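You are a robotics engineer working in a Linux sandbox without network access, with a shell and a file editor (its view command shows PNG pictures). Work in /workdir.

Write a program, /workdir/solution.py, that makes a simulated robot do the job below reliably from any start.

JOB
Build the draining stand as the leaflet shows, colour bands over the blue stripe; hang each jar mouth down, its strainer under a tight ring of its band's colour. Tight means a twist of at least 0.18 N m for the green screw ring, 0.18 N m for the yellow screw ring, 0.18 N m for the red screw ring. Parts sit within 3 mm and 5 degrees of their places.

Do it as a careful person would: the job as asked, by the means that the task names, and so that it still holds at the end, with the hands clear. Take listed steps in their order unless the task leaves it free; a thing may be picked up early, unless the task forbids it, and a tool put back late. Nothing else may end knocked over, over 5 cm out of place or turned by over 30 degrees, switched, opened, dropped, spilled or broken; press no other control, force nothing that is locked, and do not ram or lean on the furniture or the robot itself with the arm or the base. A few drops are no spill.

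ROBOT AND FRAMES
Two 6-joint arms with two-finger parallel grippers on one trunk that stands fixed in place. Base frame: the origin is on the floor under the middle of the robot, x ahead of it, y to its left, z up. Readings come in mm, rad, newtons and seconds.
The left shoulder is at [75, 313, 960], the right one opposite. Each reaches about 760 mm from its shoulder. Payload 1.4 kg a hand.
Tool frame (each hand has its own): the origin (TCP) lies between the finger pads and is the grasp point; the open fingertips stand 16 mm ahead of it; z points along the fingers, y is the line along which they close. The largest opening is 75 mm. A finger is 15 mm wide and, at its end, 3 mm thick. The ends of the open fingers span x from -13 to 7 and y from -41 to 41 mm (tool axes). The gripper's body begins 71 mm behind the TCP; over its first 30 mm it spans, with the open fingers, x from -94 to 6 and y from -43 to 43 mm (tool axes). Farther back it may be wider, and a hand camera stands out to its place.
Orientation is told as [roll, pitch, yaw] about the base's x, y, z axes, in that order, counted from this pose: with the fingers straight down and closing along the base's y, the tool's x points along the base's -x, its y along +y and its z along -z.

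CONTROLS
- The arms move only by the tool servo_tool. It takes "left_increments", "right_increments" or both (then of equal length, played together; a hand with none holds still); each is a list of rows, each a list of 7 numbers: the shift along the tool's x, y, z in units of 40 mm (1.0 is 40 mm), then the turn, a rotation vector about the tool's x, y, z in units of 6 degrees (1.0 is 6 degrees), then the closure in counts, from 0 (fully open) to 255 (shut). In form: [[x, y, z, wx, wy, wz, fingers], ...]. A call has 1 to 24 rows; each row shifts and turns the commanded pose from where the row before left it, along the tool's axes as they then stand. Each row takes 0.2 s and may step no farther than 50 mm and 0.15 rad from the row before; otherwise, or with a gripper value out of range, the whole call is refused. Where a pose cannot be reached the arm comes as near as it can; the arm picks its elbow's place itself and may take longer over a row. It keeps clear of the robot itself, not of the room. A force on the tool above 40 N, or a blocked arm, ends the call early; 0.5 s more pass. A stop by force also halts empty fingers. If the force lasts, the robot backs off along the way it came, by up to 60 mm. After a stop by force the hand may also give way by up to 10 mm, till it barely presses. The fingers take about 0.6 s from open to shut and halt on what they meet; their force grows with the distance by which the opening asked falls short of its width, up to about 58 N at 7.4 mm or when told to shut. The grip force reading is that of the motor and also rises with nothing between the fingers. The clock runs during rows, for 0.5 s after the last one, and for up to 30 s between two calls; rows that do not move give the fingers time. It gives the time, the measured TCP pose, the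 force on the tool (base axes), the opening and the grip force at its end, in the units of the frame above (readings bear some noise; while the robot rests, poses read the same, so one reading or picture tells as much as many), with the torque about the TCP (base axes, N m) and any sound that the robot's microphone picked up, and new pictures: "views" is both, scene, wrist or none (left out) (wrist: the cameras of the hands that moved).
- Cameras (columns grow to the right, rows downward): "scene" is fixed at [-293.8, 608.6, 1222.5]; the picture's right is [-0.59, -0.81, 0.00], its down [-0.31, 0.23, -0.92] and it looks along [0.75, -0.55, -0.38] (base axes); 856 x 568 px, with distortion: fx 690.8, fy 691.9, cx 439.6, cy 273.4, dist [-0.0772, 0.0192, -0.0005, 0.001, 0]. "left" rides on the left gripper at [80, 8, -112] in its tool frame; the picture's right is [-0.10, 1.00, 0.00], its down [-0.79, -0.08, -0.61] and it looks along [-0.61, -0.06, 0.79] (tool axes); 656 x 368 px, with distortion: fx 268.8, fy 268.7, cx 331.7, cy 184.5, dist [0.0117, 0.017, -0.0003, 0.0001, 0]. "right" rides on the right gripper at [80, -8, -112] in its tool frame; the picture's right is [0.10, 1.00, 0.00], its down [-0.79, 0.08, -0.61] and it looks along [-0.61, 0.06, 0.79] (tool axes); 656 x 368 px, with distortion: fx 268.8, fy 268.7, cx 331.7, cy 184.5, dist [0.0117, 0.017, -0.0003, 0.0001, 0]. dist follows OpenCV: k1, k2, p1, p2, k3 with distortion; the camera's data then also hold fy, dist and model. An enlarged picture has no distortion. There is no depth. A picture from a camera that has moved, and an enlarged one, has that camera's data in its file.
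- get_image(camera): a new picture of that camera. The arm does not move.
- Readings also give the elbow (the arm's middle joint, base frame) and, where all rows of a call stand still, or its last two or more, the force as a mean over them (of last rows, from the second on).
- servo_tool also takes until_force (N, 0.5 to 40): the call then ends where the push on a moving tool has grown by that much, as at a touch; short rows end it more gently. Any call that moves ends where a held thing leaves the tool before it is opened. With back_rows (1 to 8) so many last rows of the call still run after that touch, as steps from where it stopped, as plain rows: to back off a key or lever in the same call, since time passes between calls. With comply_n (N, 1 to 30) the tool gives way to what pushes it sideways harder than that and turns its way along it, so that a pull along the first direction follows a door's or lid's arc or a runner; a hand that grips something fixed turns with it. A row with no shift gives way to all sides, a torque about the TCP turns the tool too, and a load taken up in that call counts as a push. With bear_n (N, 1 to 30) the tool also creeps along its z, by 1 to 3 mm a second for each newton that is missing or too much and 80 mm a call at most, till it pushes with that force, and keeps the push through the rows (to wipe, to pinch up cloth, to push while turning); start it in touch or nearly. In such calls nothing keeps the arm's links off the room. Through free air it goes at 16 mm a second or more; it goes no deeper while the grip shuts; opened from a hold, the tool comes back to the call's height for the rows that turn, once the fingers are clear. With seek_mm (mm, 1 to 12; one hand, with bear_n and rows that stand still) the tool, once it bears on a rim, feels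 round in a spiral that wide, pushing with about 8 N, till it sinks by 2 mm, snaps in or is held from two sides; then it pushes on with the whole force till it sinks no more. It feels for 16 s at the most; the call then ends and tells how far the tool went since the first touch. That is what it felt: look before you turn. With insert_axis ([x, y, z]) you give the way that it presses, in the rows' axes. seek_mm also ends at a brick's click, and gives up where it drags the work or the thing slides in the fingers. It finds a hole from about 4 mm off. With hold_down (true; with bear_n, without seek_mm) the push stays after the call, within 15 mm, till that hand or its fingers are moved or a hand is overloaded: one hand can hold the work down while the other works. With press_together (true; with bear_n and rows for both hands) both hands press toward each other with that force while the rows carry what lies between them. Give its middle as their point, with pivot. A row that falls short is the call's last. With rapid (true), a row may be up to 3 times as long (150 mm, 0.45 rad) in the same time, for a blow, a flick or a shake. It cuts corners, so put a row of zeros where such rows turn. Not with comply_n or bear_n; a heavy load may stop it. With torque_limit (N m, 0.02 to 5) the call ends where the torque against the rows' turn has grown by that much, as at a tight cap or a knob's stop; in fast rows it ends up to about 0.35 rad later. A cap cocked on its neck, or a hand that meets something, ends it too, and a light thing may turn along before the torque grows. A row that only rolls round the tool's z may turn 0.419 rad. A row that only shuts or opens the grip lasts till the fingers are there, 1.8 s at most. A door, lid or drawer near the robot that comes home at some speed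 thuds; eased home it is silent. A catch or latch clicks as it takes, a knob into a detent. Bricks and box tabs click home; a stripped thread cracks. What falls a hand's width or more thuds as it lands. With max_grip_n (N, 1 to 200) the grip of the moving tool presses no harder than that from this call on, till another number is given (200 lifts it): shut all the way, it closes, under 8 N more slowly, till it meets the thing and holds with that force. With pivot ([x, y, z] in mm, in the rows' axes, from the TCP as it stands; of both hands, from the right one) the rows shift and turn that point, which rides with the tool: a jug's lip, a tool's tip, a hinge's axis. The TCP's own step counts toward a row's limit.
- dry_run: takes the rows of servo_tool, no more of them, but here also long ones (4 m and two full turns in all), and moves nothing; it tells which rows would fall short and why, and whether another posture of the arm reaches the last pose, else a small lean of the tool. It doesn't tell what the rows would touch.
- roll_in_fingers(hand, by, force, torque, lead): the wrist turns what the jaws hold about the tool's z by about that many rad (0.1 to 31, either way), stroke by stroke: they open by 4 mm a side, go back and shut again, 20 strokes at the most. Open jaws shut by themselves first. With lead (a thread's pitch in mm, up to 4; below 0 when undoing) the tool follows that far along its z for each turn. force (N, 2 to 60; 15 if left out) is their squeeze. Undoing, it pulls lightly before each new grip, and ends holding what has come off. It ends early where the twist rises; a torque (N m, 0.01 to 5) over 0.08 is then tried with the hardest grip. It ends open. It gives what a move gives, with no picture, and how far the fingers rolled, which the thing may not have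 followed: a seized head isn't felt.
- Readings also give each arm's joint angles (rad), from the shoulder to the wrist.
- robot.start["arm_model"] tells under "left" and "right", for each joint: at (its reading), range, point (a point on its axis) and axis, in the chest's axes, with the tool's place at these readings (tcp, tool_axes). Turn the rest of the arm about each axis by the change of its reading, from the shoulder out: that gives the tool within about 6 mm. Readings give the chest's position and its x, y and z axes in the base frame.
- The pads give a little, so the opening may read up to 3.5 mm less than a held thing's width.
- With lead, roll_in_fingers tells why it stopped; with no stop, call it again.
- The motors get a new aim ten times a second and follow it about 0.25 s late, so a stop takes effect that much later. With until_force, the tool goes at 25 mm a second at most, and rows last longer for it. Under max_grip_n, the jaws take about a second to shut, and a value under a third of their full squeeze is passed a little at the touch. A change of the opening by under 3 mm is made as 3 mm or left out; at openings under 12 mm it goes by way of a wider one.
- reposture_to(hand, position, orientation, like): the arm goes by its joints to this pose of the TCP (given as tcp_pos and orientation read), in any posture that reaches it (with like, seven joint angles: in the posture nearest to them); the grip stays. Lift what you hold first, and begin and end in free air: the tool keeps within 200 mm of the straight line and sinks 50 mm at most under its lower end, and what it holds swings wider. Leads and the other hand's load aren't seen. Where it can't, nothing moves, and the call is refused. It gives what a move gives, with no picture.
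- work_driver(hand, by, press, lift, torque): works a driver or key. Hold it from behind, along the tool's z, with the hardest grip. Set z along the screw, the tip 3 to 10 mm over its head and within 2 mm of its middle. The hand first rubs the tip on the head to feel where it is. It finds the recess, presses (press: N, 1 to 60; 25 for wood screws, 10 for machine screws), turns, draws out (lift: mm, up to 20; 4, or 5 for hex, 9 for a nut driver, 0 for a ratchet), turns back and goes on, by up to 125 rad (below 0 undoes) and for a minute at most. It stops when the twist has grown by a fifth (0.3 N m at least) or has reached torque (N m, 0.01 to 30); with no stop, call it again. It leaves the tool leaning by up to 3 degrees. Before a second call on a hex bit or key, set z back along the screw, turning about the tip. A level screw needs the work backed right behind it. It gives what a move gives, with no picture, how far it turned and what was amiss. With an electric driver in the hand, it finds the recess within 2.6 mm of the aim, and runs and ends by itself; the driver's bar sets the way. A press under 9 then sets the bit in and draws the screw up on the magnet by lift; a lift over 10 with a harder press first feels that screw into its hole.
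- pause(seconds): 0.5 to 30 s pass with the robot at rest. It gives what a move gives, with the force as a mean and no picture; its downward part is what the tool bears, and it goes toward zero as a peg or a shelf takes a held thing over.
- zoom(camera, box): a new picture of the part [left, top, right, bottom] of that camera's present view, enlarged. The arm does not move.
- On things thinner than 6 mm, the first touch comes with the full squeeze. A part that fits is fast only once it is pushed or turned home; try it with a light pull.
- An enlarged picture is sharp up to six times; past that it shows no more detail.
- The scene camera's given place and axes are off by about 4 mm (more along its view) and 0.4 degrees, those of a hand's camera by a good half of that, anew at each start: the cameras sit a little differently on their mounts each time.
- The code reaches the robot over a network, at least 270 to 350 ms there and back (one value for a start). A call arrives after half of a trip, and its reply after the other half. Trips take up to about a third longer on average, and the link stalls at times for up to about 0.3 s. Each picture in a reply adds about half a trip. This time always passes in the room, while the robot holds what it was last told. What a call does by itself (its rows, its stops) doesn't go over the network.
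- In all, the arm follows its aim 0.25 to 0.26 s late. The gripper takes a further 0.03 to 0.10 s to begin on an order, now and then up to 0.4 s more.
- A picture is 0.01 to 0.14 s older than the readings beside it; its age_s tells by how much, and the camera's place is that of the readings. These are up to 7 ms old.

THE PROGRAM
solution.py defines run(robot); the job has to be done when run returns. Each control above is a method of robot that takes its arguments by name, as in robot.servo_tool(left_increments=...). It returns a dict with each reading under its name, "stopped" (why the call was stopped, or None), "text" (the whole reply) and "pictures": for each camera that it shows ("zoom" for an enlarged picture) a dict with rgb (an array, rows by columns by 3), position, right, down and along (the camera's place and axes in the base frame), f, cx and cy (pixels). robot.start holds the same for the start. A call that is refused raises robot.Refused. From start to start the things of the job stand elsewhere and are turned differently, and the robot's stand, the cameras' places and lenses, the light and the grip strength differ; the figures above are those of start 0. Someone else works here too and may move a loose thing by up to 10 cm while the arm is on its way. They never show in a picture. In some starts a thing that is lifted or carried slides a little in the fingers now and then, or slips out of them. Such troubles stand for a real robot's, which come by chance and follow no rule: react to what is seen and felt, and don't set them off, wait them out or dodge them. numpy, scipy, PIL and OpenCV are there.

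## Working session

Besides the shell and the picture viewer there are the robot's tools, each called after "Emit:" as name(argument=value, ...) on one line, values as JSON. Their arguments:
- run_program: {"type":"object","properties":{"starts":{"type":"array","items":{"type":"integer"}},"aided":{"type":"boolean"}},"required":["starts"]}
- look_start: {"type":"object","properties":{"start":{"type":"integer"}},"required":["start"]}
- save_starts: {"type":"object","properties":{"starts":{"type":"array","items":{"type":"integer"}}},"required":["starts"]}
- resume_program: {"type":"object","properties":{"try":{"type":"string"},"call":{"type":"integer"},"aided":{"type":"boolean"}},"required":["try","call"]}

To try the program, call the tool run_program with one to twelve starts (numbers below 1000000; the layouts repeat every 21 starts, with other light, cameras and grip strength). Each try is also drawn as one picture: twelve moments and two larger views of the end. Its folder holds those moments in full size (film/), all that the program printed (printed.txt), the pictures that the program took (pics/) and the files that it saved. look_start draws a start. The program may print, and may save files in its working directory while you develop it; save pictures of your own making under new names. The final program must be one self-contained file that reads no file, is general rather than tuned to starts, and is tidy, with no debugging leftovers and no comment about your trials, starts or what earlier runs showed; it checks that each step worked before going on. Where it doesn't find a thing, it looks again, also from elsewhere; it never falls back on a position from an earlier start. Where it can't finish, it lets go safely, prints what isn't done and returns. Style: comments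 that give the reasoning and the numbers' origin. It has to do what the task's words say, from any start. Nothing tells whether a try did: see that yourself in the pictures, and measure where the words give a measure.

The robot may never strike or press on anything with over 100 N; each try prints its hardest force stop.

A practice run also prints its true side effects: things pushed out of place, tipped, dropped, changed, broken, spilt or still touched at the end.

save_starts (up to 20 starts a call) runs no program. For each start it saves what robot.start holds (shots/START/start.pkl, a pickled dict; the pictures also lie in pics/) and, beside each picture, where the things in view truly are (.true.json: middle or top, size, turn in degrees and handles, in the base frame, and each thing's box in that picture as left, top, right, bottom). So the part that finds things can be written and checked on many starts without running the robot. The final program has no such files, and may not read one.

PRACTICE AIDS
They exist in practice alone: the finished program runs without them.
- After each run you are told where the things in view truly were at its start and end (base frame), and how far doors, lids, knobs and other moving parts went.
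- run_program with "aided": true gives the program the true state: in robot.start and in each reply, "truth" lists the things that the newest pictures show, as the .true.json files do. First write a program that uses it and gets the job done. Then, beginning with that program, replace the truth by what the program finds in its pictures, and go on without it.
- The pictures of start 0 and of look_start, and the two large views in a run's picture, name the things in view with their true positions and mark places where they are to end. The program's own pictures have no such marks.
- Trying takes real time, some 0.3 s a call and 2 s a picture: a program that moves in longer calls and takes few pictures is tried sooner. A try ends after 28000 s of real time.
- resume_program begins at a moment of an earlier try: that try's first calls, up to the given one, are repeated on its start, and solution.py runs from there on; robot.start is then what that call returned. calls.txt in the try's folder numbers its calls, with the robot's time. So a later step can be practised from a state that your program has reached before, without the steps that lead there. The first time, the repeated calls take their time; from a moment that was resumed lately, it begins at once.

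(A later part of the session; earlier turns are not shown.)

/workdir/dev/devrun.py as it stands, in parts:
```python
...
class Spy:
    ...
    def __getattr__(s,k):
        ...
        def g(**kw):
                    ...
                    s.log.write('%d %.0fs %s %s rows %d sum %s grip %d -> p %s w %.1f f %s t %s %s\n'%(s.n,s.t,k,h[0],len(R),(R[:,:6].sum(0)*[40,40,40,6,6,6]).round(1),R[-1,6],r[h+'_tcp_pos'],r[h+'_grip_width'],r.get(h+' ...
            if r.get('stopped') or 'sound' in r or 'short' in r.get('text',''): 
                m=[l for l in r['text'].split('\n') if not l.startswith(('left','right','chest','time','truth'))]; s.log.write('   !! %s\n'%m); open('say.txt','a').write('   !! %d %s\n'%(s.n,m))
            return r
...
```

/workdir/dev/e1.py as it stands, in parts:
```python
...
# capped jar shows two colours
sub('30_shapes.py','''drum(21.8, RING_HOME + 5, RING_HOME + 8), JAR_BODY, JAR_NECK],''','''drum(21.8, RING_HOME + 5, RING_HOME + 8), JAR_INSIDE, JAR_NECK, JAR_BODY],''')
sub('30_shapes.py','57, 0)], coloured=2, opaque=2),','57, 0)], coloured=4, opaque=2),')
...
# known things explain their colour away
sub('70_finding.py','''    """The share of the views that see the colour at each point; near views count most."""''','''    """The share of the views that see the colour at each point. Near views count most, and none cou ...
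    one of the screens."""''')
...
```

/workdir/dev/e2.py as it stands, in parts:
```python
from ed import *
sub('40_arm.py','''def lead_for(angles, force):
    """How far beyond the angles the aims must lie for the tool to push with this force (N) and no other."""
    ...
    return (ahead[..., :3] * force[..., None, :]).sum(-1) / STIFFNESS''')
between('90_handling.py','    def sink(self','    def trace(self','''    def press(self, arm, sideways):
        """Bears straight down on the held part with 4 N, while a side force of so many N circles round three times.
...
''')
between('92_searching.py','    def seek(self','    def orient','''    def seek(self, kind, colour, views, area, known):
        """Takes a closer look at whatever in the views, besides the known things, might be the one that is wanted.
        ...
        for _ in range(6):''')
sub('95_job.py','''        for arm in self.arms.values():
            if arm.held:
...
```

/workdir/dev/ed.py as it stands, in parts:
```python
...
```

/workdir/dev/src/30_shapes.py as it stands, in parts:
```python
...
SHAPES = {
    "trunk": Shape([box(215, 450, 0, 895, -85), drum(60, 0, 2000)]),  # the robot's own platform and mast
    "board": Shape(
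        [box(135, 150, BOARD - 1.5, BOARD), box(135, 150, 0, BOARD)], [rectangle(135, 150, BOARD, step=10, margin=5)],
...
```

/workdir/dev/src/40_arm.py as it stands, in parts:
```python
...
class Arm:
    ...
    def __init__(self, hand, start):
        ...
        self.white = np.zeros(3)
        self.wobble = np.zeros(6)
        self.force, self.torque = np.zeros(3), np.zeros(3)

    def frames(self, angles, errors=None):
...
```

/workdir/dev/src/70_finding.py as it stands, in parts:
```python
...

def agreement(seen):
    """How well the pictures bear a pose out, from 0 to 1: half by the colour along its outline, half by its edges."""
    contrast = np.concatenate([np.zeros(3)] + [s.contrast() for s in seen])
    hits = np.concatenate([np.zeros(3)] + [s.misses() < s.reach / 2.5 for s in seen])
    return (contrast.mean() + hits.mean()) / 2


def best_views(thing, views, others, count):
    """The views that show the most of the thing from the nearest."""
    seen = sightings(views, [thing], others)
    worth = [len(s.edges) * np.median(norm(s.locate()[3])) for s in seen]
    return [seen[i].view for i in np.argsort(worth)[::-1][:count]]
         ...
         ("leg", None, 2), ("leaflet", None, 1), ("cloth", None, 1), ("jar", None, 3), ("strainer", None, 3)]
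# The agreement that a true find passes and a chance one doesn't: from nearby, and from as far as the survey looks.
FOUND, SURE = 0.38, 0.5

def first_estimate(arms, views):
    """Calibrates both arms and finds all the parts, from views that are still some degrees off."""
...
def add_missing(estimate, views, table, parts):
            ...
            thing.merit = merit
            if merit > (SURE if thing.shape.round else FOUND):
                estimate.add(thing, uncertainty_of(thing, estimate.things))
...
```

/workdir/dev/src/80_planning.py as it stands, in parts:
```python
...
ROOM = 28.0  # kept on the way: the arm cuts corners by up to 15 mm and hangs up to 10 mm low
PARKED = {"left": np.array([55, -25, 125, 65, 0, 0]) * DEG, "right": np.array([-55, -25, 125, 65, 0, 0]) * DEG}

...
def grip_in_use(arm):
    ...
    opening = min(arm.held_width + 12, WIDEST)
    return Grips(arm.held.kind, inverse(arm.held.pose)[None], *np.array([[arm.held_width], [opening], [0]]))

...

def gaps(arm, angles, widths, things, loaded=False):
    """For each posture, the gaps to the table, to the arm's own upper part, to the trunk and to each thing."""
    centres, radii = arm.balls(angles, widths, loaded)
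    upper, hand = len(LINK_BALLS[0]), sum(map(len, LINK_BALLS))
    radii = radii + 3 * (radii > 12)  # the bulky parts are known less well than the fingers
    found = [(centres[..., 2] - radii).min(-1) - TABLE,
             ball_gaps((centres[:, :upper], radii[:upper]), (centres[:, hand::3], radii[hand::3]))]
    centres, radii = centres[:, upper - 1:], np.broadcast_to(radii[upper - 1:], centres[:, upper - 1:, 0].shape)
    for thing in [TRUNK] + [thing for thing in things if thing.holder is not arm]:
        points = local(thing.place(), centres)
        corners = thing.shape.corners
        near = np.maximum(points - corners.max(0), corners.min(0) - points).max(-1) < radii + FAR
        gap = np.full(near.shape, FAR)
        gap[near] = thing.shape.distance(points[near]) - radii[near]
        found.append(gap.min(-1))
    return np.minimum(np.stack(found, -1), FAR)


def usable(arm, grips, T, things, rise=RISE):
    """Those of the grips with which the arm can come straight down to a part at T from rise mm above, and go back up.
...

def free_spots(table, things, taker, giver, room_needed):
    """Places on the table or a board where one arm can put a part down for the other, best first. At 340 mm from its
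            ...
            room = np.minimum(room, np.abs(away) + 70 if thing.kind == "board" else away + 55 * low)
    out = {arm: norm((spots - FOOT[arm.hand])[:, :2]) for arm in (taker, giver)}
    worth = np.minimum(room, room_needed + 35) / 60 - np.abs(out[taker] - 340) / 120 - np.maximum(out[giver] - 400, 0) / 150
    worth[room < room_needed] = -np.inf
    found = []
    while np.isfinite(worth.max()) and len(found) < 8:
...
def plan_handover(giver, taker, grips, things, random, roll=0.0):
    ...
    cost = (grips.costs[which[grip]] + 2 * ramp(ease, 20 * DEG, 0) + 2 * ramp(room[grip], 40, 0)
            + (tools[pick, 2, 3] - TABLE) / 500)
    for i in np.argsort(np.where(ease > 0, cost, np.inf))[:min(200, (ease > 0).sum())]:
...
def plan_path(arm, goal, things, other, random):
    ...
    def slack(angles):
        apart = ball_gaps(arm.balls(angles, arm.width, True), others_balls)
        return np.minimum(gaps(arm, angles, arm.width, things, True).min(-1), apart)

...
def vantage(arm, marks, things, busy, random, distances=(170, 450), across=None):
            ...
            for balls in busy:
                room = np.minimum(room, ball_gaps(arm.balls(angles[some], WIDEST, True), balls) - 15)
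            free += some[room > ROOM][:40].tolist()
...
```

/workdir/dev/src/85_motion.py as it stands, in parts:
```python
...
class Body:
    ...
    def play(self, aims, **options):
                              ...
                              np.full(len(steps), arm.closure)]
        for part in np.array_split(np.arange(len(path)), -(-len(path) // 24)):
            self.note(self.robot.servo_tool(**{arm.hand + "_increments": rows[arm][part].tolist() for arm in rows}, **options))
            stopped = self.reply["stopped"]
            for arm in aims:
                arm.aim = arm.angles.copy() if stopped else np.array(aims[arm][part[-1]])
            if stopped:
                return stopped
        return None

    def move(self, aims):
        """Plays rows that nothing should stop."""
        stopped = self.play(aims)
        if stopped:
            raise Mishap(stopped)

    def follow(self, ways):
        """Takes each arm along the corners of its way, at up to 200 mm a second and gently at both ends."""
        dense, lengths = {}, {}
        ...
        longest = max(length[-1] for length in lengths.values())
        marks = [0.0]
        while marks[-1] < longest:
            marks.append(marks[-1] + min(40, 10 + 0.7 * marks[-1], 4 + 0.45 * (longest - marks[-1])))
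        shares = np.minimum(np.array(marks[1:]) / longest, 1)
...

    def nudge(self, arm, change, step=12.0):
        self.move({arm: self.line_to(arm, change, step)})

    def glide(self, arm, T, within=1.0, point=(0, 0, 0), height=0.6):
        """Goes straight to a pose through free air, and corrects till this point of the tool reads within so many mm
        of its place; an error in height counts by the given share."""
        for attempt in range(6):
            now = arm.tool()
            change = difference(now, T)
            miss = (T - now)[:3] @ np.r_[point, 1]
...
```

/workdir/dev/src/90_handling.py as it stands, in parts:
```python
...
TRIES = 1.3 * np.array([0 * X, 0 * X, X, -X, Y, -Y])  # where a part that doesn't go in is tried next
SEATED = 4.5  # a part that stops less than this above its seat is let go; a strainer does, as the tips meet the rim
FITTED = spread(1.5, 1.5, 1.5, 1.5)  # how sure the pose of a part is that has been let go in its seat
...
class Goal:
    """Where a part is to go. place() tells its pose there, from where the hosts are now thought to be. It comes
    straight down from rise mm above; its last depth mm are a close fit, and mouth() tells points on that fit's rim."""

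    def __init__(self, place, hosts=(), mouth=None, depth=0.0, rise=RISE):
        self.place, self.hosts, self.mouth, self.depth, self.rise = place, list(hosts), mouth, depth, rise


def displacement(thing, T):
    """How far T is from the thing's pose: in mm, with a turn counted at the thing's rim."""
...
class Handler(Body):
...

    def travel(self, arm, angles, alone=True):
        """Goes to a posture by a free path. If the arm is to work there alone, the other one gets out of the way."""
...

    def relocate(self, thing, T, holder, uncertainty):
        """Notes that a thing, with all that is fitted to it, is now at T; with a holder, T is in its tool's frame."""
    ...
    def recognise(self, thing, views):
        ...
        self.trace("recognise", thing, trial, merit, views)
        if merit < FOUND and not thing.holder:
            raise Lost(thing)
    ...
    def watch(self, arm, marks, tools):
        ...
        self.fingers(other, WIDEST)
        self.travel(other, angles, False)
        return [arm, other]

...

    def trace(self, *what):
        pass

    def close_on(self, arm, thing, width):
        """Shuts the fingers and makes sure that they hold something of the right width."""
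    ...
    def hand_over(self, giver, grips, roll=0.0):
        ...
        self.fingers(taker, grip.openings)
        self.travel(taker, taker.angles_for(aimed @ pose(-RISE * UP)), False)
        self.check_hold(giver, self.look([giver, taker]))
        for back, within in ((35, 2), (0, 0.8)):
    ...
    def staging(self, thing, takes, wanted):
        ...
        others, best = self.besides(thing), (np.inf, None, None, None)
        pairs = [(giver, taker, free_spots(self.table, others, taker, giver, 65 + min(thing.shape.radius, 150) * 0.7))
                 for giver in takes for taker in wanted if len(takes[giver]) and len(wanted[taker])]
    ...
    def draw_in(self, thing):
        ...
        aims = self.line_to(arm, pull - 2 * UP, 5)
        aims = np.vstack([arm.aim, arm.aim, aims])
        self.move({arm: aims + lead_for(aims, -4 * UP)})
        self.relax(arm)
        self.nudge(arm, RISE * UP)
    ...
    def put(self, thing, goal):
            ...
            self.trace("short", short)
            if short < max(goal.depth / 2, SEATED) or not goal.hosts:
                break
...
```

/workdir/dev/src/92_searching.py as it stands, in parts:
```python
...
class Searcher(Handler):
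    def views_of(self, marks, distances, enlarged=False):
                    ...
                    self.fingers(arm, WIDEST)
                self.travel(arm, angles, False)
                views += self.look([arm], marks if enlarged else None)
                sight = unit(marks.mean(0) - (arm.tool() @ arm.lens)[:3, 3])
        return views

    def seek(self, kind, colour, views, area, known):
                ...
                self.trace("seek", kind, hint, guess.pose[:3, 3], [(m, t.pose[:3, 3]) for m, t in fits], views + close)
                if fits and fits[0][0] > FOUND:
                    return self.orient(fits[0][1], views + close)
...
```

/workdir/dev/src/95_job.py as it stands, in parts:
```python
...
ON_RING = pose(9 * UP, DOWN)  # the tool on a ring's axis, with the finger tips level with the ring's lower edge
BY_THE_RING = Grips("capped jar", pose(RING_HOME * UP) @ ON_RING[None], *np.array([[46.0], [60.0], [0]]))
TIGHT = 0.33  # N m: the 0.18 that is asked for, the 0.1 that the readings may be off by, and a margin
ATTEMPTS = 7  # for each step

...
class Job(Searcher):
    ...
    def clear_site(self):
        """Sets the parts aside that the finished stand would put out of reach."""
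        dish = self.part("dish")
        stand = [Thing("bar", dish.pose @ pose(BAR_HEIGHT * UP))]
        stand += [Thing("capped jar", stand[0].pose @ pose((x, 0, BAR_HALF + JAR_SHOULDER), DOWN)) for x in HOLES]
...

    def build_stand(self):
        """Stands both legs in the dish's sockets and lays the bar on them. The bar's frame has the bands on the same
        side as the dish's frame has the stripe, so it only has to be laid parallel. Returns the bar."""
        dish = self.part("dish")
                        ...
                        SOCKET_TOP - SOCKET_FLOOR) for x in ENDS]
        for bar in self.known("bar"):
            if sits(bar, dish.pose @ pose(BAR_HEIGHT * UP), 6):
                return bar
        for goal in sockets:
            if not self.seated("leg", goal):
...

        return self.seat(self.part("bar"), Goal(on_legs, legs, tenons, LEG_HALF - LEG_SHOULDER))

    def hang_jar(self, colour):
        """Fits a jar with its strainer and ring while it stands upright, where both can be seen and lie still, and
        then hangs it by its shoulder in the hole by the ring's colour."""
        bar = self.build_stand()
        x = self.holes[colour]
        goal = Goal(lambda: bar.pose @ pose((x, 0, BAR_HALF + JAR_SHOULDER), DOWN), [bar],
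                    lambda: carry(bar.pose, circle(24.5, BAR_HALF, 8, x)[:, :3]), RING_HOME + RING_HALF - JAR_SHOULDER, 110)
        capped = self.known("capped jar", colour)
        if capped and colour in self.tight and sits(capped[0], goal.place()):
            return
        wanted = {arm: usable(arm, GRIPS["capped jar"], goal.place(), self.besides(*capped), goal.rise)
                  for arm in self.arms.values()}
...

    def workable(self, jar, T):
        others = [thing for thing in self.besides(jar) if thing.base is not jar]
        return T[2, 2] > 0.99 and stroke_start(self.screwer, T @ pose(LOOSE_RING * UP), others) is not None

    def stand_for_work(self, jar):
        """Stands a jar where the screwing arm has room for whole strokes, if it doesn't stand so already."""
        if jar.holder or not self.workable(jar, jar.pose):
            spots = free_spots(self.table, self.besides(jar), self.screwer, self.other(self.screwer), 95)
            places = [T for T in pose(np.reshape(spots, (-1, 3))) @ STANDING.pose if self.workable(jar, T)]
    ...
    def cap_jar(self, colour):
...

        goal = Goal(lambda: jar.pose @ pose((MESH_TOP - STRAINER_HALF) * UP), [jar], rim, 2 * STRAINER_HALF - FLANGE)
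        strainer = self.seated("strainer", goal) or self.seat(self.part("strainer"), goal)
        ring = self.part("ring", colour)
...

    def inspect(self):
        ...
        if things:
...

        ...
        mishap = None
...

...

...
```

View /workdir/view/a.png

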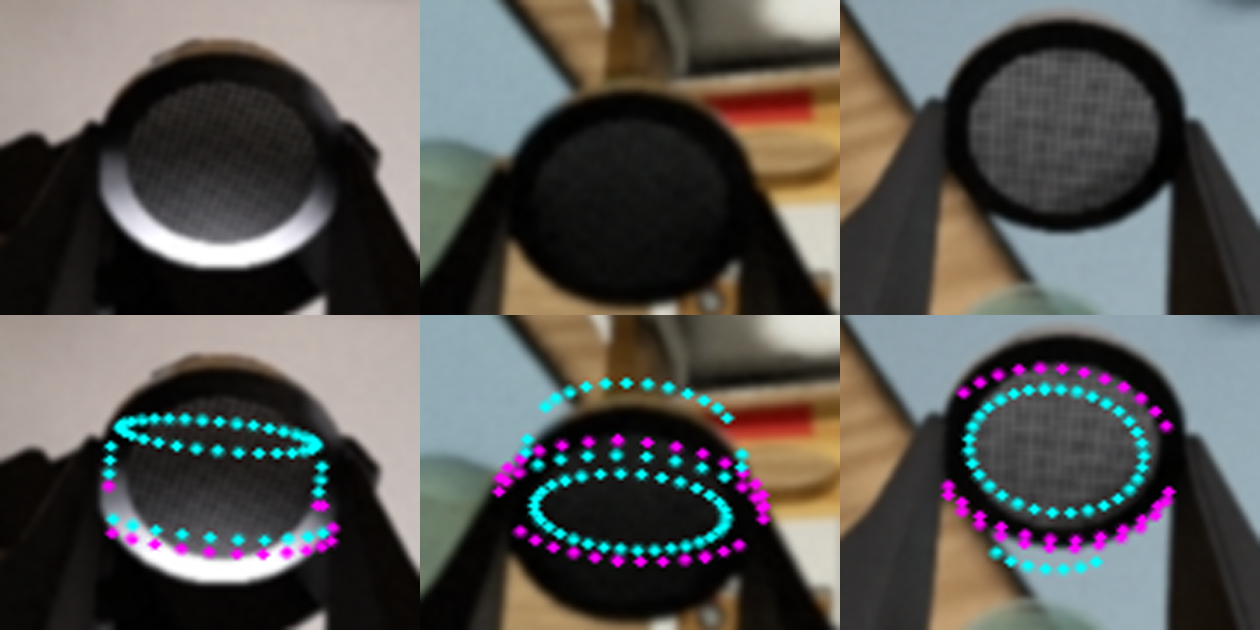

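```bash
cd /workdir/dev; rm -rf src_bak3; cp -r src src_bak3; python - <<'E'
from ed import *
# ---- A: the robot's own guard
sub('30_shapes.py','''    "trunk": Shape([box(215, 450, 0, 895, -85), drum(60, 0, 2000)]),  # the robot's own platform and mast
''','''    "trunk": Shape(  # the robot's own platform, mast and shoulders, with the 12 mm that it keeps from them by itself
        [box(242, 452, 700, 877, -65), drum(102, 0, 2000, -122)]
        + [Convex(drum(70, 860, 1002).corners + foot * [1, 1, 0]) for foot in FOOT.values()]),
''')
sub('40_arm.py','''        self.wobble = np.zeros(6)
        self.force''','''        self.wobble = np.zeros(6)
        self.shyness = 0.0  # mm that it keeps from the robot beyond the usual, as it has been held back before
        self.force''')
between('80_planning.py','def gaps(','def usable(','''def gaps(arm, angles, widths, things, loaded=False):
    """For each posture, the gaps to the table, to the arm's own upper part, to the trunk and to each thing."""
    centres, radii = arm.balls(angles, widths, loaded)
    upper, hand = len(LINK_BALLS[0]), sum(map(len, LINK_BALLS))
    radii = radii + 3 * (radii > 12)  # the bulky parts are known less well than the fingers
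    found = [(centres[..., 2] - radii).min(-1) - TABLE,
             ball_gaps((centres[:, :upper], radii[:upper]), (centres[:, hand::3], radii[hand::3])) - GUARD - arm.shyness]
    centres, radii = centres[:, upper - 1:], np.broadcast_to(radii[upper - 1:], centres[:, upper - 1:, 0].shape)
    for thing in [TRUNK] + [thing for thing in things if thing.holder is not arm]:
        points, bulk = local(thing.place(), centres), radii + arm.shyness * (thing is TRUNK)
        corners = thing.shape.corners
        near = np.maximum(points - corners.max(0), corners.min(0) - points).max(-1) < bulk + FAR
        gap = np.full(near.shape, FAR)
        gap[near] = thing.shape.distance(points[near]) - bulk[near]
        found.append(gap.min(-1))
    return np.minimum(np.stack(found, -1), FAR)


''')
sub('80_planning.py','''PARKED = {''','''GUARD = 20.0  # the robot holds an arm back that comes this near to an arm
PARKED = {''')
sub('80_planning.py','''others_balls)
        return''','''others_balls) - GUARD - arm.shyness
        return''')
sub('80_planning.py','WIDEST, True), balls) - 15)','WIDEST, True), balls) - GUARD - arm.shyness - 5)')
between('85_motion.py','        for part in np.array_split','    def move(','''        for part in np.array_split(np.arange(len(path)), -(-len(path) // 24)):
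            self.note(self.robot.servo_tool(**{arm.hand + "_increments": rows[arm][part].tolist() for arm in rows}, **options))
            stopped = self.reply["stopped"]
            # After a stop, and after a row that has fallen short, the robot takes the pose it has reached for its aim.
            short = [arm for arm in aims if any(key.startswith(arm.hand + " hand out of reach") for key in self.reply)]
            for arm in aims:
                arm.aim = arm.angles.copy() if stopped or arm in short else np.array(aims[arm][part[-1]])
            for arm in short:
                if path_length(np.array([arm.angles, aims[arm][-1]]))[0] > TRAILING:
                    arm.shyness = min(arm.shyness + 10, 30)
                    stopped = stopped or f"the robot has held its {arm.hand} arm back"
            if stopped or short:
                return stopped
        return None

''')
between('85_motion.py','    def nudge(','    def glide(','''    def nudge(self, arm, change, step=12.0):
        """Goes along a straight line, as far as the arm's reach allows."""
        aims = self.line_to(arm, change, step)
        aims = aims[np.minimum.accumulate(leeway(aims)) > min(leeway(arm.aim), 0) - 3 * DEG]
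        if not len(aims):
            raise Mishap("the way leads out of the arm's reach")
        self.move({arm: aims})

''')
sub('85_motion.py','''at up to 200 mm a second and gently at both ends."""''','''gently at both ends. An empty hand goes at up to 200 mm a second,
        and a full one at 120, so that what slips out of it isn't thrown."""''')
sub('85_motion.py','''        marks = [0.0]
''','''        marks, stride = [0.0], 24 if any(arm.held for arm in ways) else 40
''')
sub('85_motion.py','min(40, 10 + 0.7','min(stride, 10 + 0.7')
between('90_handling.py','    def travel(','    def relocate(','''    def reach(self, arm, angles):
        """Goes to a posture if there is a free path to it. Returns whether it did."""
        # An empty hand keeps high where it can. A part is carried no higher than need be, as it may slip out.
        for unknown in ([UNKNOWN], [], [])[bool(arm.held):]:
            corners = plan_path(arm, angles, self.things + unknown, self.other(arm), self.random)
            if corners is not None:
                self.follow({arm: corners[1:]})
                return True
        return False

    def park(self, arm):
        return np.abs(arm.angles - PARKED[arm.hand]).max() < 3 * DEG or self.reach(arm, PARKED[arm.hand])

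    def travel(self, arm, angles):
        """Goes to a posture where the arm is to work. The other one first gets out of the way; if the two are crossed,
        this one has to make room for that."""
        other = self.other(arm)
        if not other.held and not self.park(other) and self.park(arm):
            self.park(other)
        if not self.reach(arm, angles):
            raise Mishap(f"the {arm.hand} arm finds no free path")

''')
sub('90_handling.py','''        self.travel(other, angles, False)
        return [arm, other]''','''        return [arm, other] if self.reach(other, angles) else [arm]''')
sub('90_handling.py','''        self.travel(taker, taker.angles_for(aimed @ pose(-RISE * UP)), False)
''','''        self.travel(taker, taker.angles_for(aimed @ pose(-RISE * UP)))
''')
sub('92_searching.py','''                self.travel(arm, angles, False)
                views += self.look([arm], marks if enlarged else None)
                sight = unit(marks.mean(0) - (arm.tool() @ arm.lens)[:3, 3])
''','''                if self.reach(arm, angles) or self.park(other) and self.reach(arm, angles):
                    views += self.look([arm], marks if enlarged else None)
                    sight = unit(marks.mean(0) - (arm.tool() @ arm.lens)[:3, 3])
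''')
sub('95_job.py','self.travel(arm, PARKED[arm.hand], False)','self.travel(arm, PARKED[arm.hand])')
# ---- B, H
between('70_finding.py','def agreement(','def best_views(','''def agreement(seen):
    """How well the pictures bear a pose out, from 0 to 1: half by the colour along its outline, half by its edges.
    Steel that is in a hand mirrors the black fingers, so there only the edges count."""
    contrast = np.concatenate([np.zeros(3)] + [s.contrast() for s in seen])
    hits = np.concatenate([np.zeros(3)] + [s.misses() < s.reach / 2.5 for s in seen])
    if seen and seen[0].thing.holder and seen[0].thing.colour == "steel":
        return hits.mean()
    return (contrast.mean() + hits.mean()) / 2


''')
between('70_finding.py','# The agreement that a true find','def first_estimate(','''SURE = 0.5  # the agreement from which a small part needs no closer look


def convincing(merit, thing):
    """Chance fits stay under about 0.25. True ones pass 0.45, but a jar is so faint that it may get only 0.32."""
    return merit > (0.29 if thing.kind == "jar" else 0.38)


''')
sub('70_finding.py','if merit > (SURE if thing.shape.round else FOUND):','if merit > SURE if thing.shape.round else convincing(merit, thing):')
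sub('90_handling.py','if merit < FOUND and not thing.holder:','if not thing.holder and not convincing(merit, thing):')
sub('92_searching.py','if fits and fits[0][0] > FOUND:','if fits and convincing(*fits[0]):')
# ---- C
sub('80_planning.py','[opening], [0]]))','[opening], [0.0]]))')
sub('95_job.py','[60.0], [0]]))','[60.0], [0.0]]))')
# ---- D
sub('90_handling.py','''        aims = np.vstack([arm.aim, arm.aim, aims])
        self.move({arm: aims + lead_for(aims, -4 * UP)})
''','''        aims = np.vstack([[arm.aim] * 5, aims])
        self.move({arm: aims + lead_for(aims, np.minimum(np.arange(1, len(aims) + 1), 4)[:, None] * -UP)})
''')
# ---- E
between('80_planning.py','def free_spots(','    out = {arm','''def free_spots(table, things, taker, giver, radius):
    """Places on the table or a board where one arm can put a part of this radius down for the other, best first. At
    340 mm from its foot an arm stands upright over a part with the most room in all its joints. Well inside the
    table's edge, a part that tips over or slips out stays on the table."""
    spots = np.c_[tuple(grid(np.arange(200, 620, 15), np.arange(-600, 601, 15), (0,)))]
    spots[:, 2] = ground(things, spots)
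    inside = -table.distance(spots)
    room = inside - BRINK
    for thing in [TRUNK] + things:
        if thing.holder is None:
            corners = carry(thing.pose, thing.shape.corners)
            away = Convex([(x, y, z) for x, y, _ in corners for z in (-1e4, 1e4)]).distance(spots)
            # The hand's bulk begins 45 mm up, so low things may be nearer than tall ones, or the dish that gets tall.
            low = corners[:, 2].max() < TABLE + 45 and thing.kind != "dish"
            if thing.kind == "board":
                room = np.minimum(room, np.abs(away) - min(radius, 50) - 5)
            else:
                room = np.minimum(room, away + 55 * low - 65 - 0.7 * radius)
''')
sub('80_planning.py','''    worth = np.minimum(room, room_needed + 35) / 60 - np.abs(out[taker] - 340) / 120 - np.maximum(out[giver] - 400, 0) / 150
    worth[room < room_needed] = -np.inf
''','''    worth = (np.minimum(room, 35) / 60 + np.minimum(inside, 160) / 120 - np.abs(out[taker] - 340) / 120
             - np.maximum(out[giver] - 400, 0) / 150)
    worth[room < 0] = -np.inf
''')
sub('80_planning.py','''GUARD = 20.0''','''BRINK = 60.0  # nothing is put down or worked on nearer than this to the table's edge
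GUARD = 20.0''')
sub('80_planning.py','''            + (tools[pick, 2, 3] - TABLE) / 500)''','''            + (tools[pick, 2, 3] - TABLE) / 500 + 0.5 * ramp(tools[pick, 0, 3], 400, 280))  # low, and well over the table''')
sub('90_handling.py','free_spots(self.table, others, taker, giver, 65 + min(thing.shape.radius, 150) * 0.7))','free_spots(self.table, others, taker, giver, thing.shape.radius))')
between('95_job.py','    def workable(','    def stand_for_work(','''    def workable(self, jar, T):
        """Whether a jar at T stands upright and firm, with room to wander while its ring is turned."""
        others = [thing for thing in self.besides(jar) if thing.base is not jar]
        level = np.ptp(ground(others, T[:3, 3] + circle(JAR_RADIUS + 8, 0, 16)[:, :3])) == 0
        return (T[2, 2] > 0.99 and level and self.table.distance(T[:3, 3]) < 10 - BRINK
                and stroke_start(self.screwer, T @ pose(LOOSE_RING * UP), others) is not None)

''')
sub('95_job.py','self.other(self.screwer), 95)','self.other(self.screwer), JAR_RADIUS + 12)')
# ---- G
sub('90_handling.py','''and mouth() tells points on that fit's rim."""

    def __init__(self, place, hosts=(), mouth=None, depth=0.0, rise=RISE):
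        self.place, self.hosts, self.mouth, self.depth, self.rise = place, list(hosts), mouth, depth, rise
''','''and mouth() tells points on that fit's rim.
    Once it is less than drop mm short of its place, it goes the rest of the way by itself."""

    def __init__(self, place, hosts=(), mouth=None, depth=0.0, rise=RISE, drop=0.0):
        self.place, self.hosts, self.mouth, self.depth, self.rise = place, list(hosts), mouth, depth, rise
        self.drop = max(drop, depth / 2, SEATED)
''')
sub('90_handling.py','if short < max(goal.depth / 2, SEATED) or not goal.hosts:','if short < goal.drop or not goal.hosts:')
sub('90_handling.py','''SEATED = 4.5  # a part that stops less than this above its seat is let go; a strainer does, as the tips meet the rim''','''SEATED = 4.5  # heights are known no better than this while the arm bears on something''')
sub('95_job.py','''        goal = Goal(lambda: jar.pose @ pose((MESH_TOP - STRAINER_HALF) * UP), [jar], rim, 2 * STRAINER_HALF - FLANGE)
''','''        # The tips of slanting fingers meet the jar's rim when the strainer's plug is 4 mm in.
        goal = Goal(lambda: jar.pose @ pose((MESH_TOP - STRAINER_HALF) * UP), [jar], rim, 2 * STRAINER_HALF - FLANGE, drop=7)
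''')
E
grep -n "FOUND\|False)" src/9*.py src/7*.py | grep -v "(1.5, False\|rounds\|(1, False" ; cat lib.py
```

```text
src/92_searching.py:13:    def views_of(self, marks, distances, enlarged=False):
"""loads the source modules into one namespace for offline work"""
import glob,os
os.environ['OPENBLAS_NUM_THREADS']='1'
for _f in sorted(glob.glob('/workdir/dev/src/*.py')): exec(compile(open(_f).read(),_f,'exec'))
np.set_printoptions(precision=2,suppress=True,linewidth=200)
```

```bash
cd /workdir/dev; python - <<'E'
from ed import *
between('95_job.py','    def hang_jar(','        capped = self.known(','''    def hole(self, bar, colour):
        """The goal of the jar whose ring has this colour."""
        x = self.holes[colour]
        return Goal(lambda: bar.pose @ pose((x, 0, BAR_HALF + JAR_SHOULDER), DOWN), [bar],
                    lambda: carry(bar.pose, circle(24.5, BAR_HALF, 8, x)[:, :3]), RING_HOME + RING_HALF - JAR_SHOULDER, 110)

    def hangs(self, bar, colour):
        return colour in self.tight and any(sits(jar, self.hole(bar, colour).place()) for jar in self.known("capped jar", colour))

    def hang_jar(self, colour):
        """Fits a jar with its strainer and ring while it stands upright, where both can be seen and lie still, and
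        then hangs it by its shoulder in the hole by the ring's colour."""
        bar = self.build_stand()
        if self.hangs(bar, colour):
            return
        goal = self.hole(bar, colour)
''')
sub('95_job.py','''        if capped and colour in self.tight and sits(capped[0], goal.place()):
            return
''','')
sub('95_job.py','''        for bar in self.known("bar"):
            if sits(bar, dish.pose @ pose(BAR_HEIGHT * UP), 6):
                return bar
        for goal''','''        for goal''')
sub('95_job.py','''        dish = self.part("dish")
        sockets =''','''        if self.laid_bar():
            return self.laid_bar()
        dish = self.part("dish")
        sockets =''')
sub('95_job.py','''    def build_stand(self):''','''    def laid_bar(self):
        """The bar if it lies on the stand, else None."""
        pairs = itertools.product(self.known("bar"), self.known("dish"))
        return next((bar for bar, dish in pairs if sits(bar, dish.pose @ pose(BAR_HEIGHT * UP), 6)), None)

    def build_stand(self):''')
between('95_job.py','    def persist(','    def finish(','''    def persist(self, step, *arguments):
        """Runs a step till it works. Returns None then, or else the last mishap. Whatever goes wrong, even in the
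        reckoning, the hands are made safe before anything else is tried."""
        mishap = None
        for attempt in range(ATTEMPTS + 1):
            try:
                if mishap:
                    self.recover(mishap)
                if attempt == ATTEMPTS or isinstance(mishap, Missing):
                    break
                step(*arguments)
                return None
            except Exception as error:
                if str(error) != str(mishap):
                    print(f"{step.__name__}: {error}")
                mishap = error
        return mishap

''')
between('95_job.py','    def work(',None,'''    def undone(self):
        bar = self.laid_bar()
        return ["the stand"] * (not bar) + [f"the {colour} jar" for colour in BANDS if not (bar and self.hangs(bar, colour))]

    def work(self):
        """Does the job, and returns what of it isn't done. Only what a last look has confirmed counts as done."""
        self.persist(self.look_closer, self.take_stock())
        self.persist(self.clear_site)
        undone = []
        for _ in range(ROUNDS):
            if not self.persist(self.build_stand):
                for colour in self.hanging_order(self.laid_bar()):
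                    self.persist(self.hang_jar, colour)
            unseen = self.persist(self.inspect)
            undone = self.undone() + ["a last look at the stand"] * bool(unseen)
            if not undone:
                break
        return undone + ["taking the hands clear"] * bool(self.persist(self.finish))

    def hanging_order(self, bar):
        """The hole farthest from the nearer arm comes first, so that the hand needn't reach over a jar."""
        foot = min(FOOT.values(), key=lambda foot: norm(bar.pose[:3, 3] - foot))
        return sorted(self.holes, key=lambda colour: -norm(carry(bar.pose, self.holes[colour] * X[None])[0] - foot))


def run(robot):
    try:
        undone = Job(robot).work()
    except (Mishap, robot.Refused) as error:  # only the survey isn't tried again, and the hands are empty during it
        undone = [f"the whole job, as the table couldn't be surveyed ({error})"]
    print("Not done: " + "; ".join(undone) if undone else "The stand is built and all three jars hang in it.")
''')
sub('95_job.py','ATTEMPTS = 7  # for each step','ATTEMPTS, ROUNDS = 7, 3  # for each step, and for the whole job')
# build_stand always ends on laid_bar
sub('95_job.py','''        if self.laid_bar():
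            return self.laid_bar()
''','''        if self.laid_bar():
            return
''')
sub('95_job.py','''        return self.seat(self.part("bar"), Goal(on_legs, legs, tenons, LEG_HALF - LEG_SHOULDER))
''','''        self.seat(self.part("bar"), Goal(on_legs, legs, tenons, LEG_HALF - LEG_SHOULDER))
        if not self.laid_bar():
            raise Mishap("the bar doesn't lie square over the dish")
''')
sub('95_job.py',' so it only has to be laid parallel. Returns the bar."""',' so it only has to be laid parallel."""')
sub('95_job.py','''        bar = self.build_stand()
''','''        self.build_stand()
        bar = self.laid_bar()
''')
sub('95_job.py','''            for thing in things:
                self.recognise(thing, views)

    def persist''','''            if not views:
                raise Mishap("there is no way to look at the stand")
            for thing in things:
                self.recognise(thing, views)

    def persist''')
E
sed -n '/def build_stand/,/def workable/p' src/95_job.py
python - <<'E'
s=open('/workdir/dev/devrun.py').read()
s=s.replace("if r.get('stopped') or 'sound' in r or 'short' in r.get('text',''): ","if r.get('stopped') or 'sound' in r or 'short' in r.get('text','') or 'out of reach' in r.get('text','') or 'heard' in r.get('text',''): ")
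s=s.replace("if not l.startswith(('left','right','chest','time','truth'))]","if not l.startswith(('left_','right_','chest','time','truth'))]")
open('/workdir/dev/devrun.py','w').write(s)
E
cat mock.py | head -60
```

```text
    def build_stand(self):
        """Stands both legs in the dish's sockets and lays the bar on them. The bar's frame has the bands on the same
        side as the dish's frame has the stripe, so it only has to be laid parallel."""
        if self.laid_bar():
            return
        dish = self.part("dish")
        sockets = [Goal(lambda x=x: dish.pose @ pose((x, 0, SOCKET_FLOOR + LEG_HALF)), [dish],
                        lambda x=x: carry(dish.pose, rectangle(6, 26, SOCKET_TOP, x, step=12)[:, :3]),
                        SOCKET_TOP - SOCKET_FLOOR) for x in ENDS]
        for goal in sockets:
            if not self.seated("leg", goal):
                self.seat(self.part("leg", taken=[self.seated("leg", socket) for socket in sockets]), goal)
        legs = [self.seated("leg", goal) for goal in sockets]
        if None in legs:
            raise Mishap("a leg has left its socket")

        def on_legs():
            a, b = (leg.pose[:2, 3] for leg in legs)
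            return pose([*(a + b) / 2, TABLE + BAR_HEIGHT]) @ turn(2, np.arctan2(*(b - a)[::-1]))

        def tenons():
            return np.vstack([carry(leg.pose, rectangle(3.5, 12, LEG_HALF, step=8)[:, :3]) for leg in legs])

        self.seat(self.part("bar"), Goal(on_legs, legs, tenons, LEG_HALF - LEG_SHOULDER))
        if not self.laid_bar():
            raise Mishap("the bar doesn't lie square over the dish")

    def hole(self, bar, colour):
        """The goal of the jar whose ring has this colour."""
        x = self.holes[colour]
        return Goal(lambda: bar.pose @ pose((x, 0, BAR_HALF + JAR_SHOULDER), DOWN), [bar],
                    lambda: carry(bar.pose, circle(24.5, BAR_HALF, 8, x)[:, :3]), RING_HOME + RING_HALF - JAR_SHOULDER, 110)

    def hangs(self, bar, colour):
        return colour in self.tight and any(sits(jar, self.hole(bar, colour).place()) for jar in self.known("capped jar", colour))

    def hang_jar(self, colour):
        """Fits a jar with its strainer and ring while it stands upright, where both can be seen and lie still, and
        then hangs it by its shoulder in the hole by the ring's colour."""
        self.build_stand()
        bar = self.laid_bar()
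        if self.hangs(bar, colour):
            return
        goal = self.hole(bar, colour)
        capped = self.known("capped jar", colour)
        wanted = {arm: usable(arm, GRIPS["capped jar"], goal.place(), self.besides(*capped), goal.rise)
                  for arm in self.arms.values()}
        hanger = min(wanted, key=lambda arm: wanted[arm].cost() + norm(bar.pose[:3, 3] - FOOT[arm.hand]) / 100)
        self.screwer = self.other(hanger)
        jar = capped[0] if capped else self.cap_jar(colour)
        if colour not in self.tight:
            if jar.holder is not self.screwer or angle_between(jar.pose[:3, 2], -UP) > 8 * DEG:
                self.stand_for_work(jar)
                self.pick(self.screwer, jar, BY_THE_RING)
            self.hand_over(self.screwer, wanted[hanger], STROKE)
            self.tighten(jar)
            self.tight.add(colour)
            self.withdraw(self.screwer)
        self.seat(jar, goal)

    def workable(self, jar, T):
"""plans the whole job with perfect arms and eyes"""
from off import *
import lib,traceback
class Rb:
    class Refused(Exception): pass
    start={}
    def pause(s,**k): return {}
class Mock(Job):
    def __init__(s,n):
        s.robot=Rb(); s.random=np.random.default_rng(0); s.tight=set(); s.screwer=None; s.log=[]; s.n=n; s.rows=0; s.low=99
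        s.estimate,s.table,tr=pickle.load(open(f'est/{n}.pkl','rb')); s.arms=s.estimate.arms; s.holes=dict(zip(BANDS,HOLES))
        for t in s.things[:]:
            t.base=None
            if t.kind=='strainer' and versus(t,tr)[0]>100:
                s.estimate.remove(t)
                m=max((x for x in tr if x['kind']=='strainer'),key=lambda x:min(norm(q.pose[:3,3]-x['centre']) for q in s.estimate.all('strainer')))
                s.estimate.add(Thing('strainer',pose(m['centre']),'steel'),LEVEL)
            if t.kind in('leg','bar'): s.estimate.add(Thing('holder' if t.kind=='leg' else 'trestles',t.pose),LEVEL)
            if t.kind=='dish' and t.pose[0,1]<0: t.pose=t.pose@turn(2,np.pi)
            if t.kind=='bar' and t.pose[0,0]<0: t.pose=t.pose@turn(2,np.pi)
        for a in s.arms.values(): a.aim=a.angles.copy(); a.wobble=np.zeros(6)
    def note(s,r): pass
    def take_stock(s): return []
    def look_closer(s,v): pass
    def play(s,aims,**o):
        for a,p in aims.items():
            p=np.array(p)
            if np.isnan(p).any(): raise Mishap('nan')
            if leeway(p).min()<-4*DEG: s.log.append('LIMIT%.0f'%(leeway(p).min()/DEG))
            a.aim=p[-1].copy(); a.angles=a.aim.copy()
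        s.rows+=len(p)
    def fingers(s,a,w):
        a.closure=float(np.clip(round(255*(1-w/75)),0,255)); a.width=w if w else getattr(s,'nextw',46)
    def close_on(s,a,t,w): s.nextw=w; Job.close_on(s,a,t,w); s.nextw=46
    def look(s,arms,around=None): return []
    def recognise(s,t,v): return 0
    def measure(s,*a): pass
    def sink(s,a,T,g): s.glide(a,T); return 0
    def twist(s): s.k=getattr(s,'k',0)+1; return np.array([.5,.5])*(s.k%60>50)
    def hunt(s,*a): return None
    def draw_in(s,t): s.log.append('DRAW'); Job.draw_in(s,t)
    def watch(s,a,m,t):
        r=Job.watch(s,a,m,t)
        if len(r)<2: s.log.append('BLIND')
        return r
    def trace(s,what,*a):
        if what=='pick': s.log.append('%s:%s%.0f/%.1f'%(a[0][0].upper(),a[1][:3],a[4],a[3]))
        if what=='handover': s.log.append('H%.1f'%a[1])
        if what=='ways': s.log.append('(%.1f %.1f)'%a)
        if what=='tight': s.log.append('|')
def pr(*a): W.log.append('<<%s>>'%a[0])
lib.print=pr
if __name__=='__main__':
  for n in map(int,sys.argv[1:]):
    t0=time.time(); W=Mock(n)
    try: u=W.work()
    except Exception: u=traceback.format_exc()
    o=[]
    for x in W.log:
        if x[0] not in '<(' or x not in o[-4:]: o.append(x)
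```

```bash
cd /workdir/dev; python - <<'E'
from ed import *
between('95_job.py','    def inspect(','    def persist(','''    def inspect(self):
        """Looks the stand over, so that whatever has got out of place since it was put is done again."""
        bar = self.laid_bar()
        if bar:
            things = [bar] + [jar for jar in self.known("capped jar") if bar.distance(jar.place()[:3, 3]) < 70]
            views = self.views_of(np.vstack([carry(thing.place(), thing.shape.corners) for thing in things]), (250, 400))
            if not views:
                raise Mishap("there is no way to look at the stand")
            for thing in things:
                self.recognise(thing, views)

''')
s=open('/workdir/dev/mock.py').read()
s=s.replace("a.wobble=np.zeros(6)\n    def note","a.wobble=np.zeros(6); a.shyness=0.0\n    def note").replace("def look(s,arms,around=None): return []","def look(s,arms,around=None): return [0]")
s=s.replace("        if what=='tight'","        if what=='placed' and s.things: pass\n        if what=='tight'")
s=s.replace("    def hunt(s,*a)","    def put(s,t,g):\n        Job.put(s,t,g)\n        if not g.hosts: s.log.append('@%.0f,%.0f/%.0f'%(*t.pose[:2,3],-s.table.distance(t.pose[:3,3])))\n    def hunt(s,*a)")
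open('/workdir/dev/mock.py','w').write(s)
E
(python mock.py 0 1 2 3 4 5 6 7 8 9 10 > /tmp/a.txt 2>&1 &  python mock.py 11 12 13 14 15 16 17 18 19 20 > /tmp/b.txt 2>&1; wait); cat /tmp/a.txt /tmp/b.txt | sed 's/[LR]:\(leg\|bar\|str\|rin\)[0-9]*\/0\.[0-9] //g' | cut -c1-420
```

```text
0 36s 1968 L:jar6/0.3 @380,-60/64 H0.4 | R:jar36/0.5 @440,-210/124 L:rin48/1.0 H0.3 | | <<hang_jar: no jar can be found>> ['the green jar']
1 44s 2647 (inf 1.7) L:rin36/1.5 @380,-210/169 H0.2 | R:jar0/0.3 @395,-240/184 L:rin48/1.0 H0.3 | | R:jar24/0.4 @395,-240/184 H0.6 | | []
2 33s 1748 H0.4 | L:rin42/1.0 H0.4 | | <<hang_jar: no jar can be found>> ['the green jar']
3 32s 1843 L:rin42/1.0 H0.3 | R:jar18/0.3 @335,-60/65 H0.3 | | <<hang_jar: no jar can be found>> ['the green jar']
4 40s 1961 R:jar0/0.3 @350,-120/130 BLIND H0.3 | L:jar18/0.3 @350,-120/130 H0.4 | | <<hang_jar: no jar can be found>> ['the green jar']
5 43s 2624 R:jar26/0.9 @380,-195/160 H0.3 | R:jar0/0.3 @380,-210/160 L:rin42/1.0 H0.3 | | L:jar36/2.0 @380,-180/160 H0.4 | | []
6 36s 2231 L:str36/1.0 @395,345/80 R:jar0/0.3 @410,-90/92 H0.4 | R:jar18/0.3 @425,-150/106 H0.3 | | (inf 1.8) R:jar6/0.5 @425,-375/104 R:jar48/0.5 @425,-150/106 <<hang_jar: no strainer can be found>> ['the green jar']
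7 35s 2136 R:jar0/0.3 @395,-195/124 L:rin42/1.0 H0.3 | (inf 2.0) R:jar36/0.7 @410,-300/137 R:jar30/0.5 @395,-195/124 L:rin42/1.0 H0.3 | | L:jar66/0.8 @395,-210/123 <<hang_jar: no strainer can be found>> ['the green jar']
8 44s 2602 (inf 3.3) @410,585/94 L:leg54/1.5 H0.3 | R:jar0/0.3 @380,-60/64 H0.3 | | R:jar36/0.5 @440,-225/124 H0.5 | | []
9 31s 1935 R:jar0/0.3 @425,-195/157 L:rin48/1.0 H0.3 | R:jar18/0.3 @425,-135/157 H0.3 | | <<hang_jar: no jar can be found>> ['the green jar']
10 40s 2684 R:jar0/0.3 @395,-270/121 L:rin54/1.3 H0.4 | R:jar0/0.3 @410,-300/136 R:rin54/1.6 H0.3 | | R:jar36/0.5 @395,-225/122 (inf inf) DRAW L:rin42/1.2 H0.3 | | []
11 42s 1957 R:jar0/0.3 @350,-105/74 H0.3 | R:jar0/0.3 @350,-105/74 H0.5 | | R:jar36/0.5 @350,-105/74 <<hang_jar: no strainer can be found>> ['the green jar']
12 33s 1967 R:jar30/0.4 @395,-150/124 H0.3 | R:jar36/0.5 @395,-150/124 H0.3 | | <<hang_jar: no jar can be found>> ['the green jar']
13 31s 1829 L:rin48/1.0 H0.4 | R:jar48/0.7 @395,-195/124 L:rin42/1.0 H0.4 | | <<hang_jar: no jar can be found>> ['the green jar']
14 32s 1890 R:jar5/0.3 @380,-45/66 H0.4 | R:jar48/0.6 @380,-45/66 H0.4 | | <<hang_jar: no jar can be found>> ['the green jar']
15 42s 2924 R:jar31/1.9 @395,-390/79 (inf 1.6) L:rin24/1.4 @455,-105/139 H0.3 | R:jar0/0.3 @470,-165/154 L:rin42/1.0 H0.2 | | L:jar48/0.6 @470,-165/154 R:rin42/1.0 H0.3 | | []
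16 29s 1352 (inf 1.7) L:rin30/1.5 @380,-195/160 H0.2 | R:jar0/0.3 @380,-225/160 <<hang_jar: no strainer can be found>> ['the green jar', 'the yellow jar']
17 46s 2759 R:jar0/0.3 @380,-45/61 H0.4 | L:jar60/0.9 @380,-45/61 H0.4 | | (inf 2.8) R:jar48/2.3 @380,-45/61 L:jar48/0.5 @380,-45/61 H0.3 | | []
18 42s 2592 (inf 1.4) L:rin0/1.1 @335,-60/67 H0.2 | L:rin48/1.0 H0.4 | | R:jar48/0.6 @335,-60/67 H0.3 | | []
19 43s 2799 R:jar24/0.4 @410,-135/135 H0.3 | (inf 2.1) R:jar42/0.7 @425,-195/149 R:jar24/0.6 @410,-135/135 H0.2 | | R:jar48/0.6 @410,-135/135 H0.3 | | []
20 34s 1938 R:jar0/0.3 @395,-240/174 L:rin48/1.0 H0.3 | R:jar0/0.3 @395,-240/174 L:rin48/1.0 H0.3 | | <<hang_jar: no jar can be found>> ['the green jar']
```

```bash
cd /workdir/dev; cat > build.py <<'E'
"""writes the self-contained /workdir/solution.py from src/"""
import glob,re,ast,sys
HEAD=open('/workdir/dev/head.txt').read()
parts=[open(f).read().strip('\n') for f in sorted(glob.glob('/workdir/dev/src/*.py'))]
s=HEAD+'\n'+'\n\n\n'.join(parts)+'\n'
s=s.replace('    def trace(self, *what):\n        pass\n\n','')
s=re.sub(r'^ *self\.trace\(.*\)\n','',s,flags=re.M)
s=re.sub(r'^ *thing\.merit = merit\n','',s,flags=re.M)
assert 'trace' not in s
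ast.parse(s)
open(sys.argv[1] if sys.argv[1:] else '/workdir/solution.py','w').write(s)
print(len(s.split('\n')),'lines; longest',max(map(len,s.split('\n'))))
E
cat > head.txt <<'E'
"""Builds the draining stand and hangs the three sprouting jars in it.

The hands' cameras first survey the table. Models of the parts are fitted to these pictures, which finds the parts
and calibrates the arms in one go. Then the legs go into the dish's sockets and the bar onto the legs, with its bands
on the side of the dish's stripe. Each jar gets its strainer and ring while it stands upright; one hand holds it while
the other screws the ring tight, and it is hung mouth down in the hole by the band of its ring's colour. Every step is
checked in new pictures, and after a mishap the program looks for what is amiss and begins that step again.
"""
E
python build.py /tmp/sol.py; python -m pyflakes /tmp/sol.py 2>&1 | head; cat > /workdir/solution.py <<'E'
import sys; sys.path.insert(0,'/workdir/dev'); import devrun
def run(robot): devrun.main(robot)
E
python -c "import devrun; print('ok')"; df -h /workdir | tail -1; rm -rf /workdir/runs/01[0-9]_start*/*.pkl /workdir/runs/01[0-9]_start*/*.jpg
```

```text
2461 lines; longest 142
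python3.13: No module named pyflakes
ok
/dev/vda        252G  9.6G   72G  12% /
```

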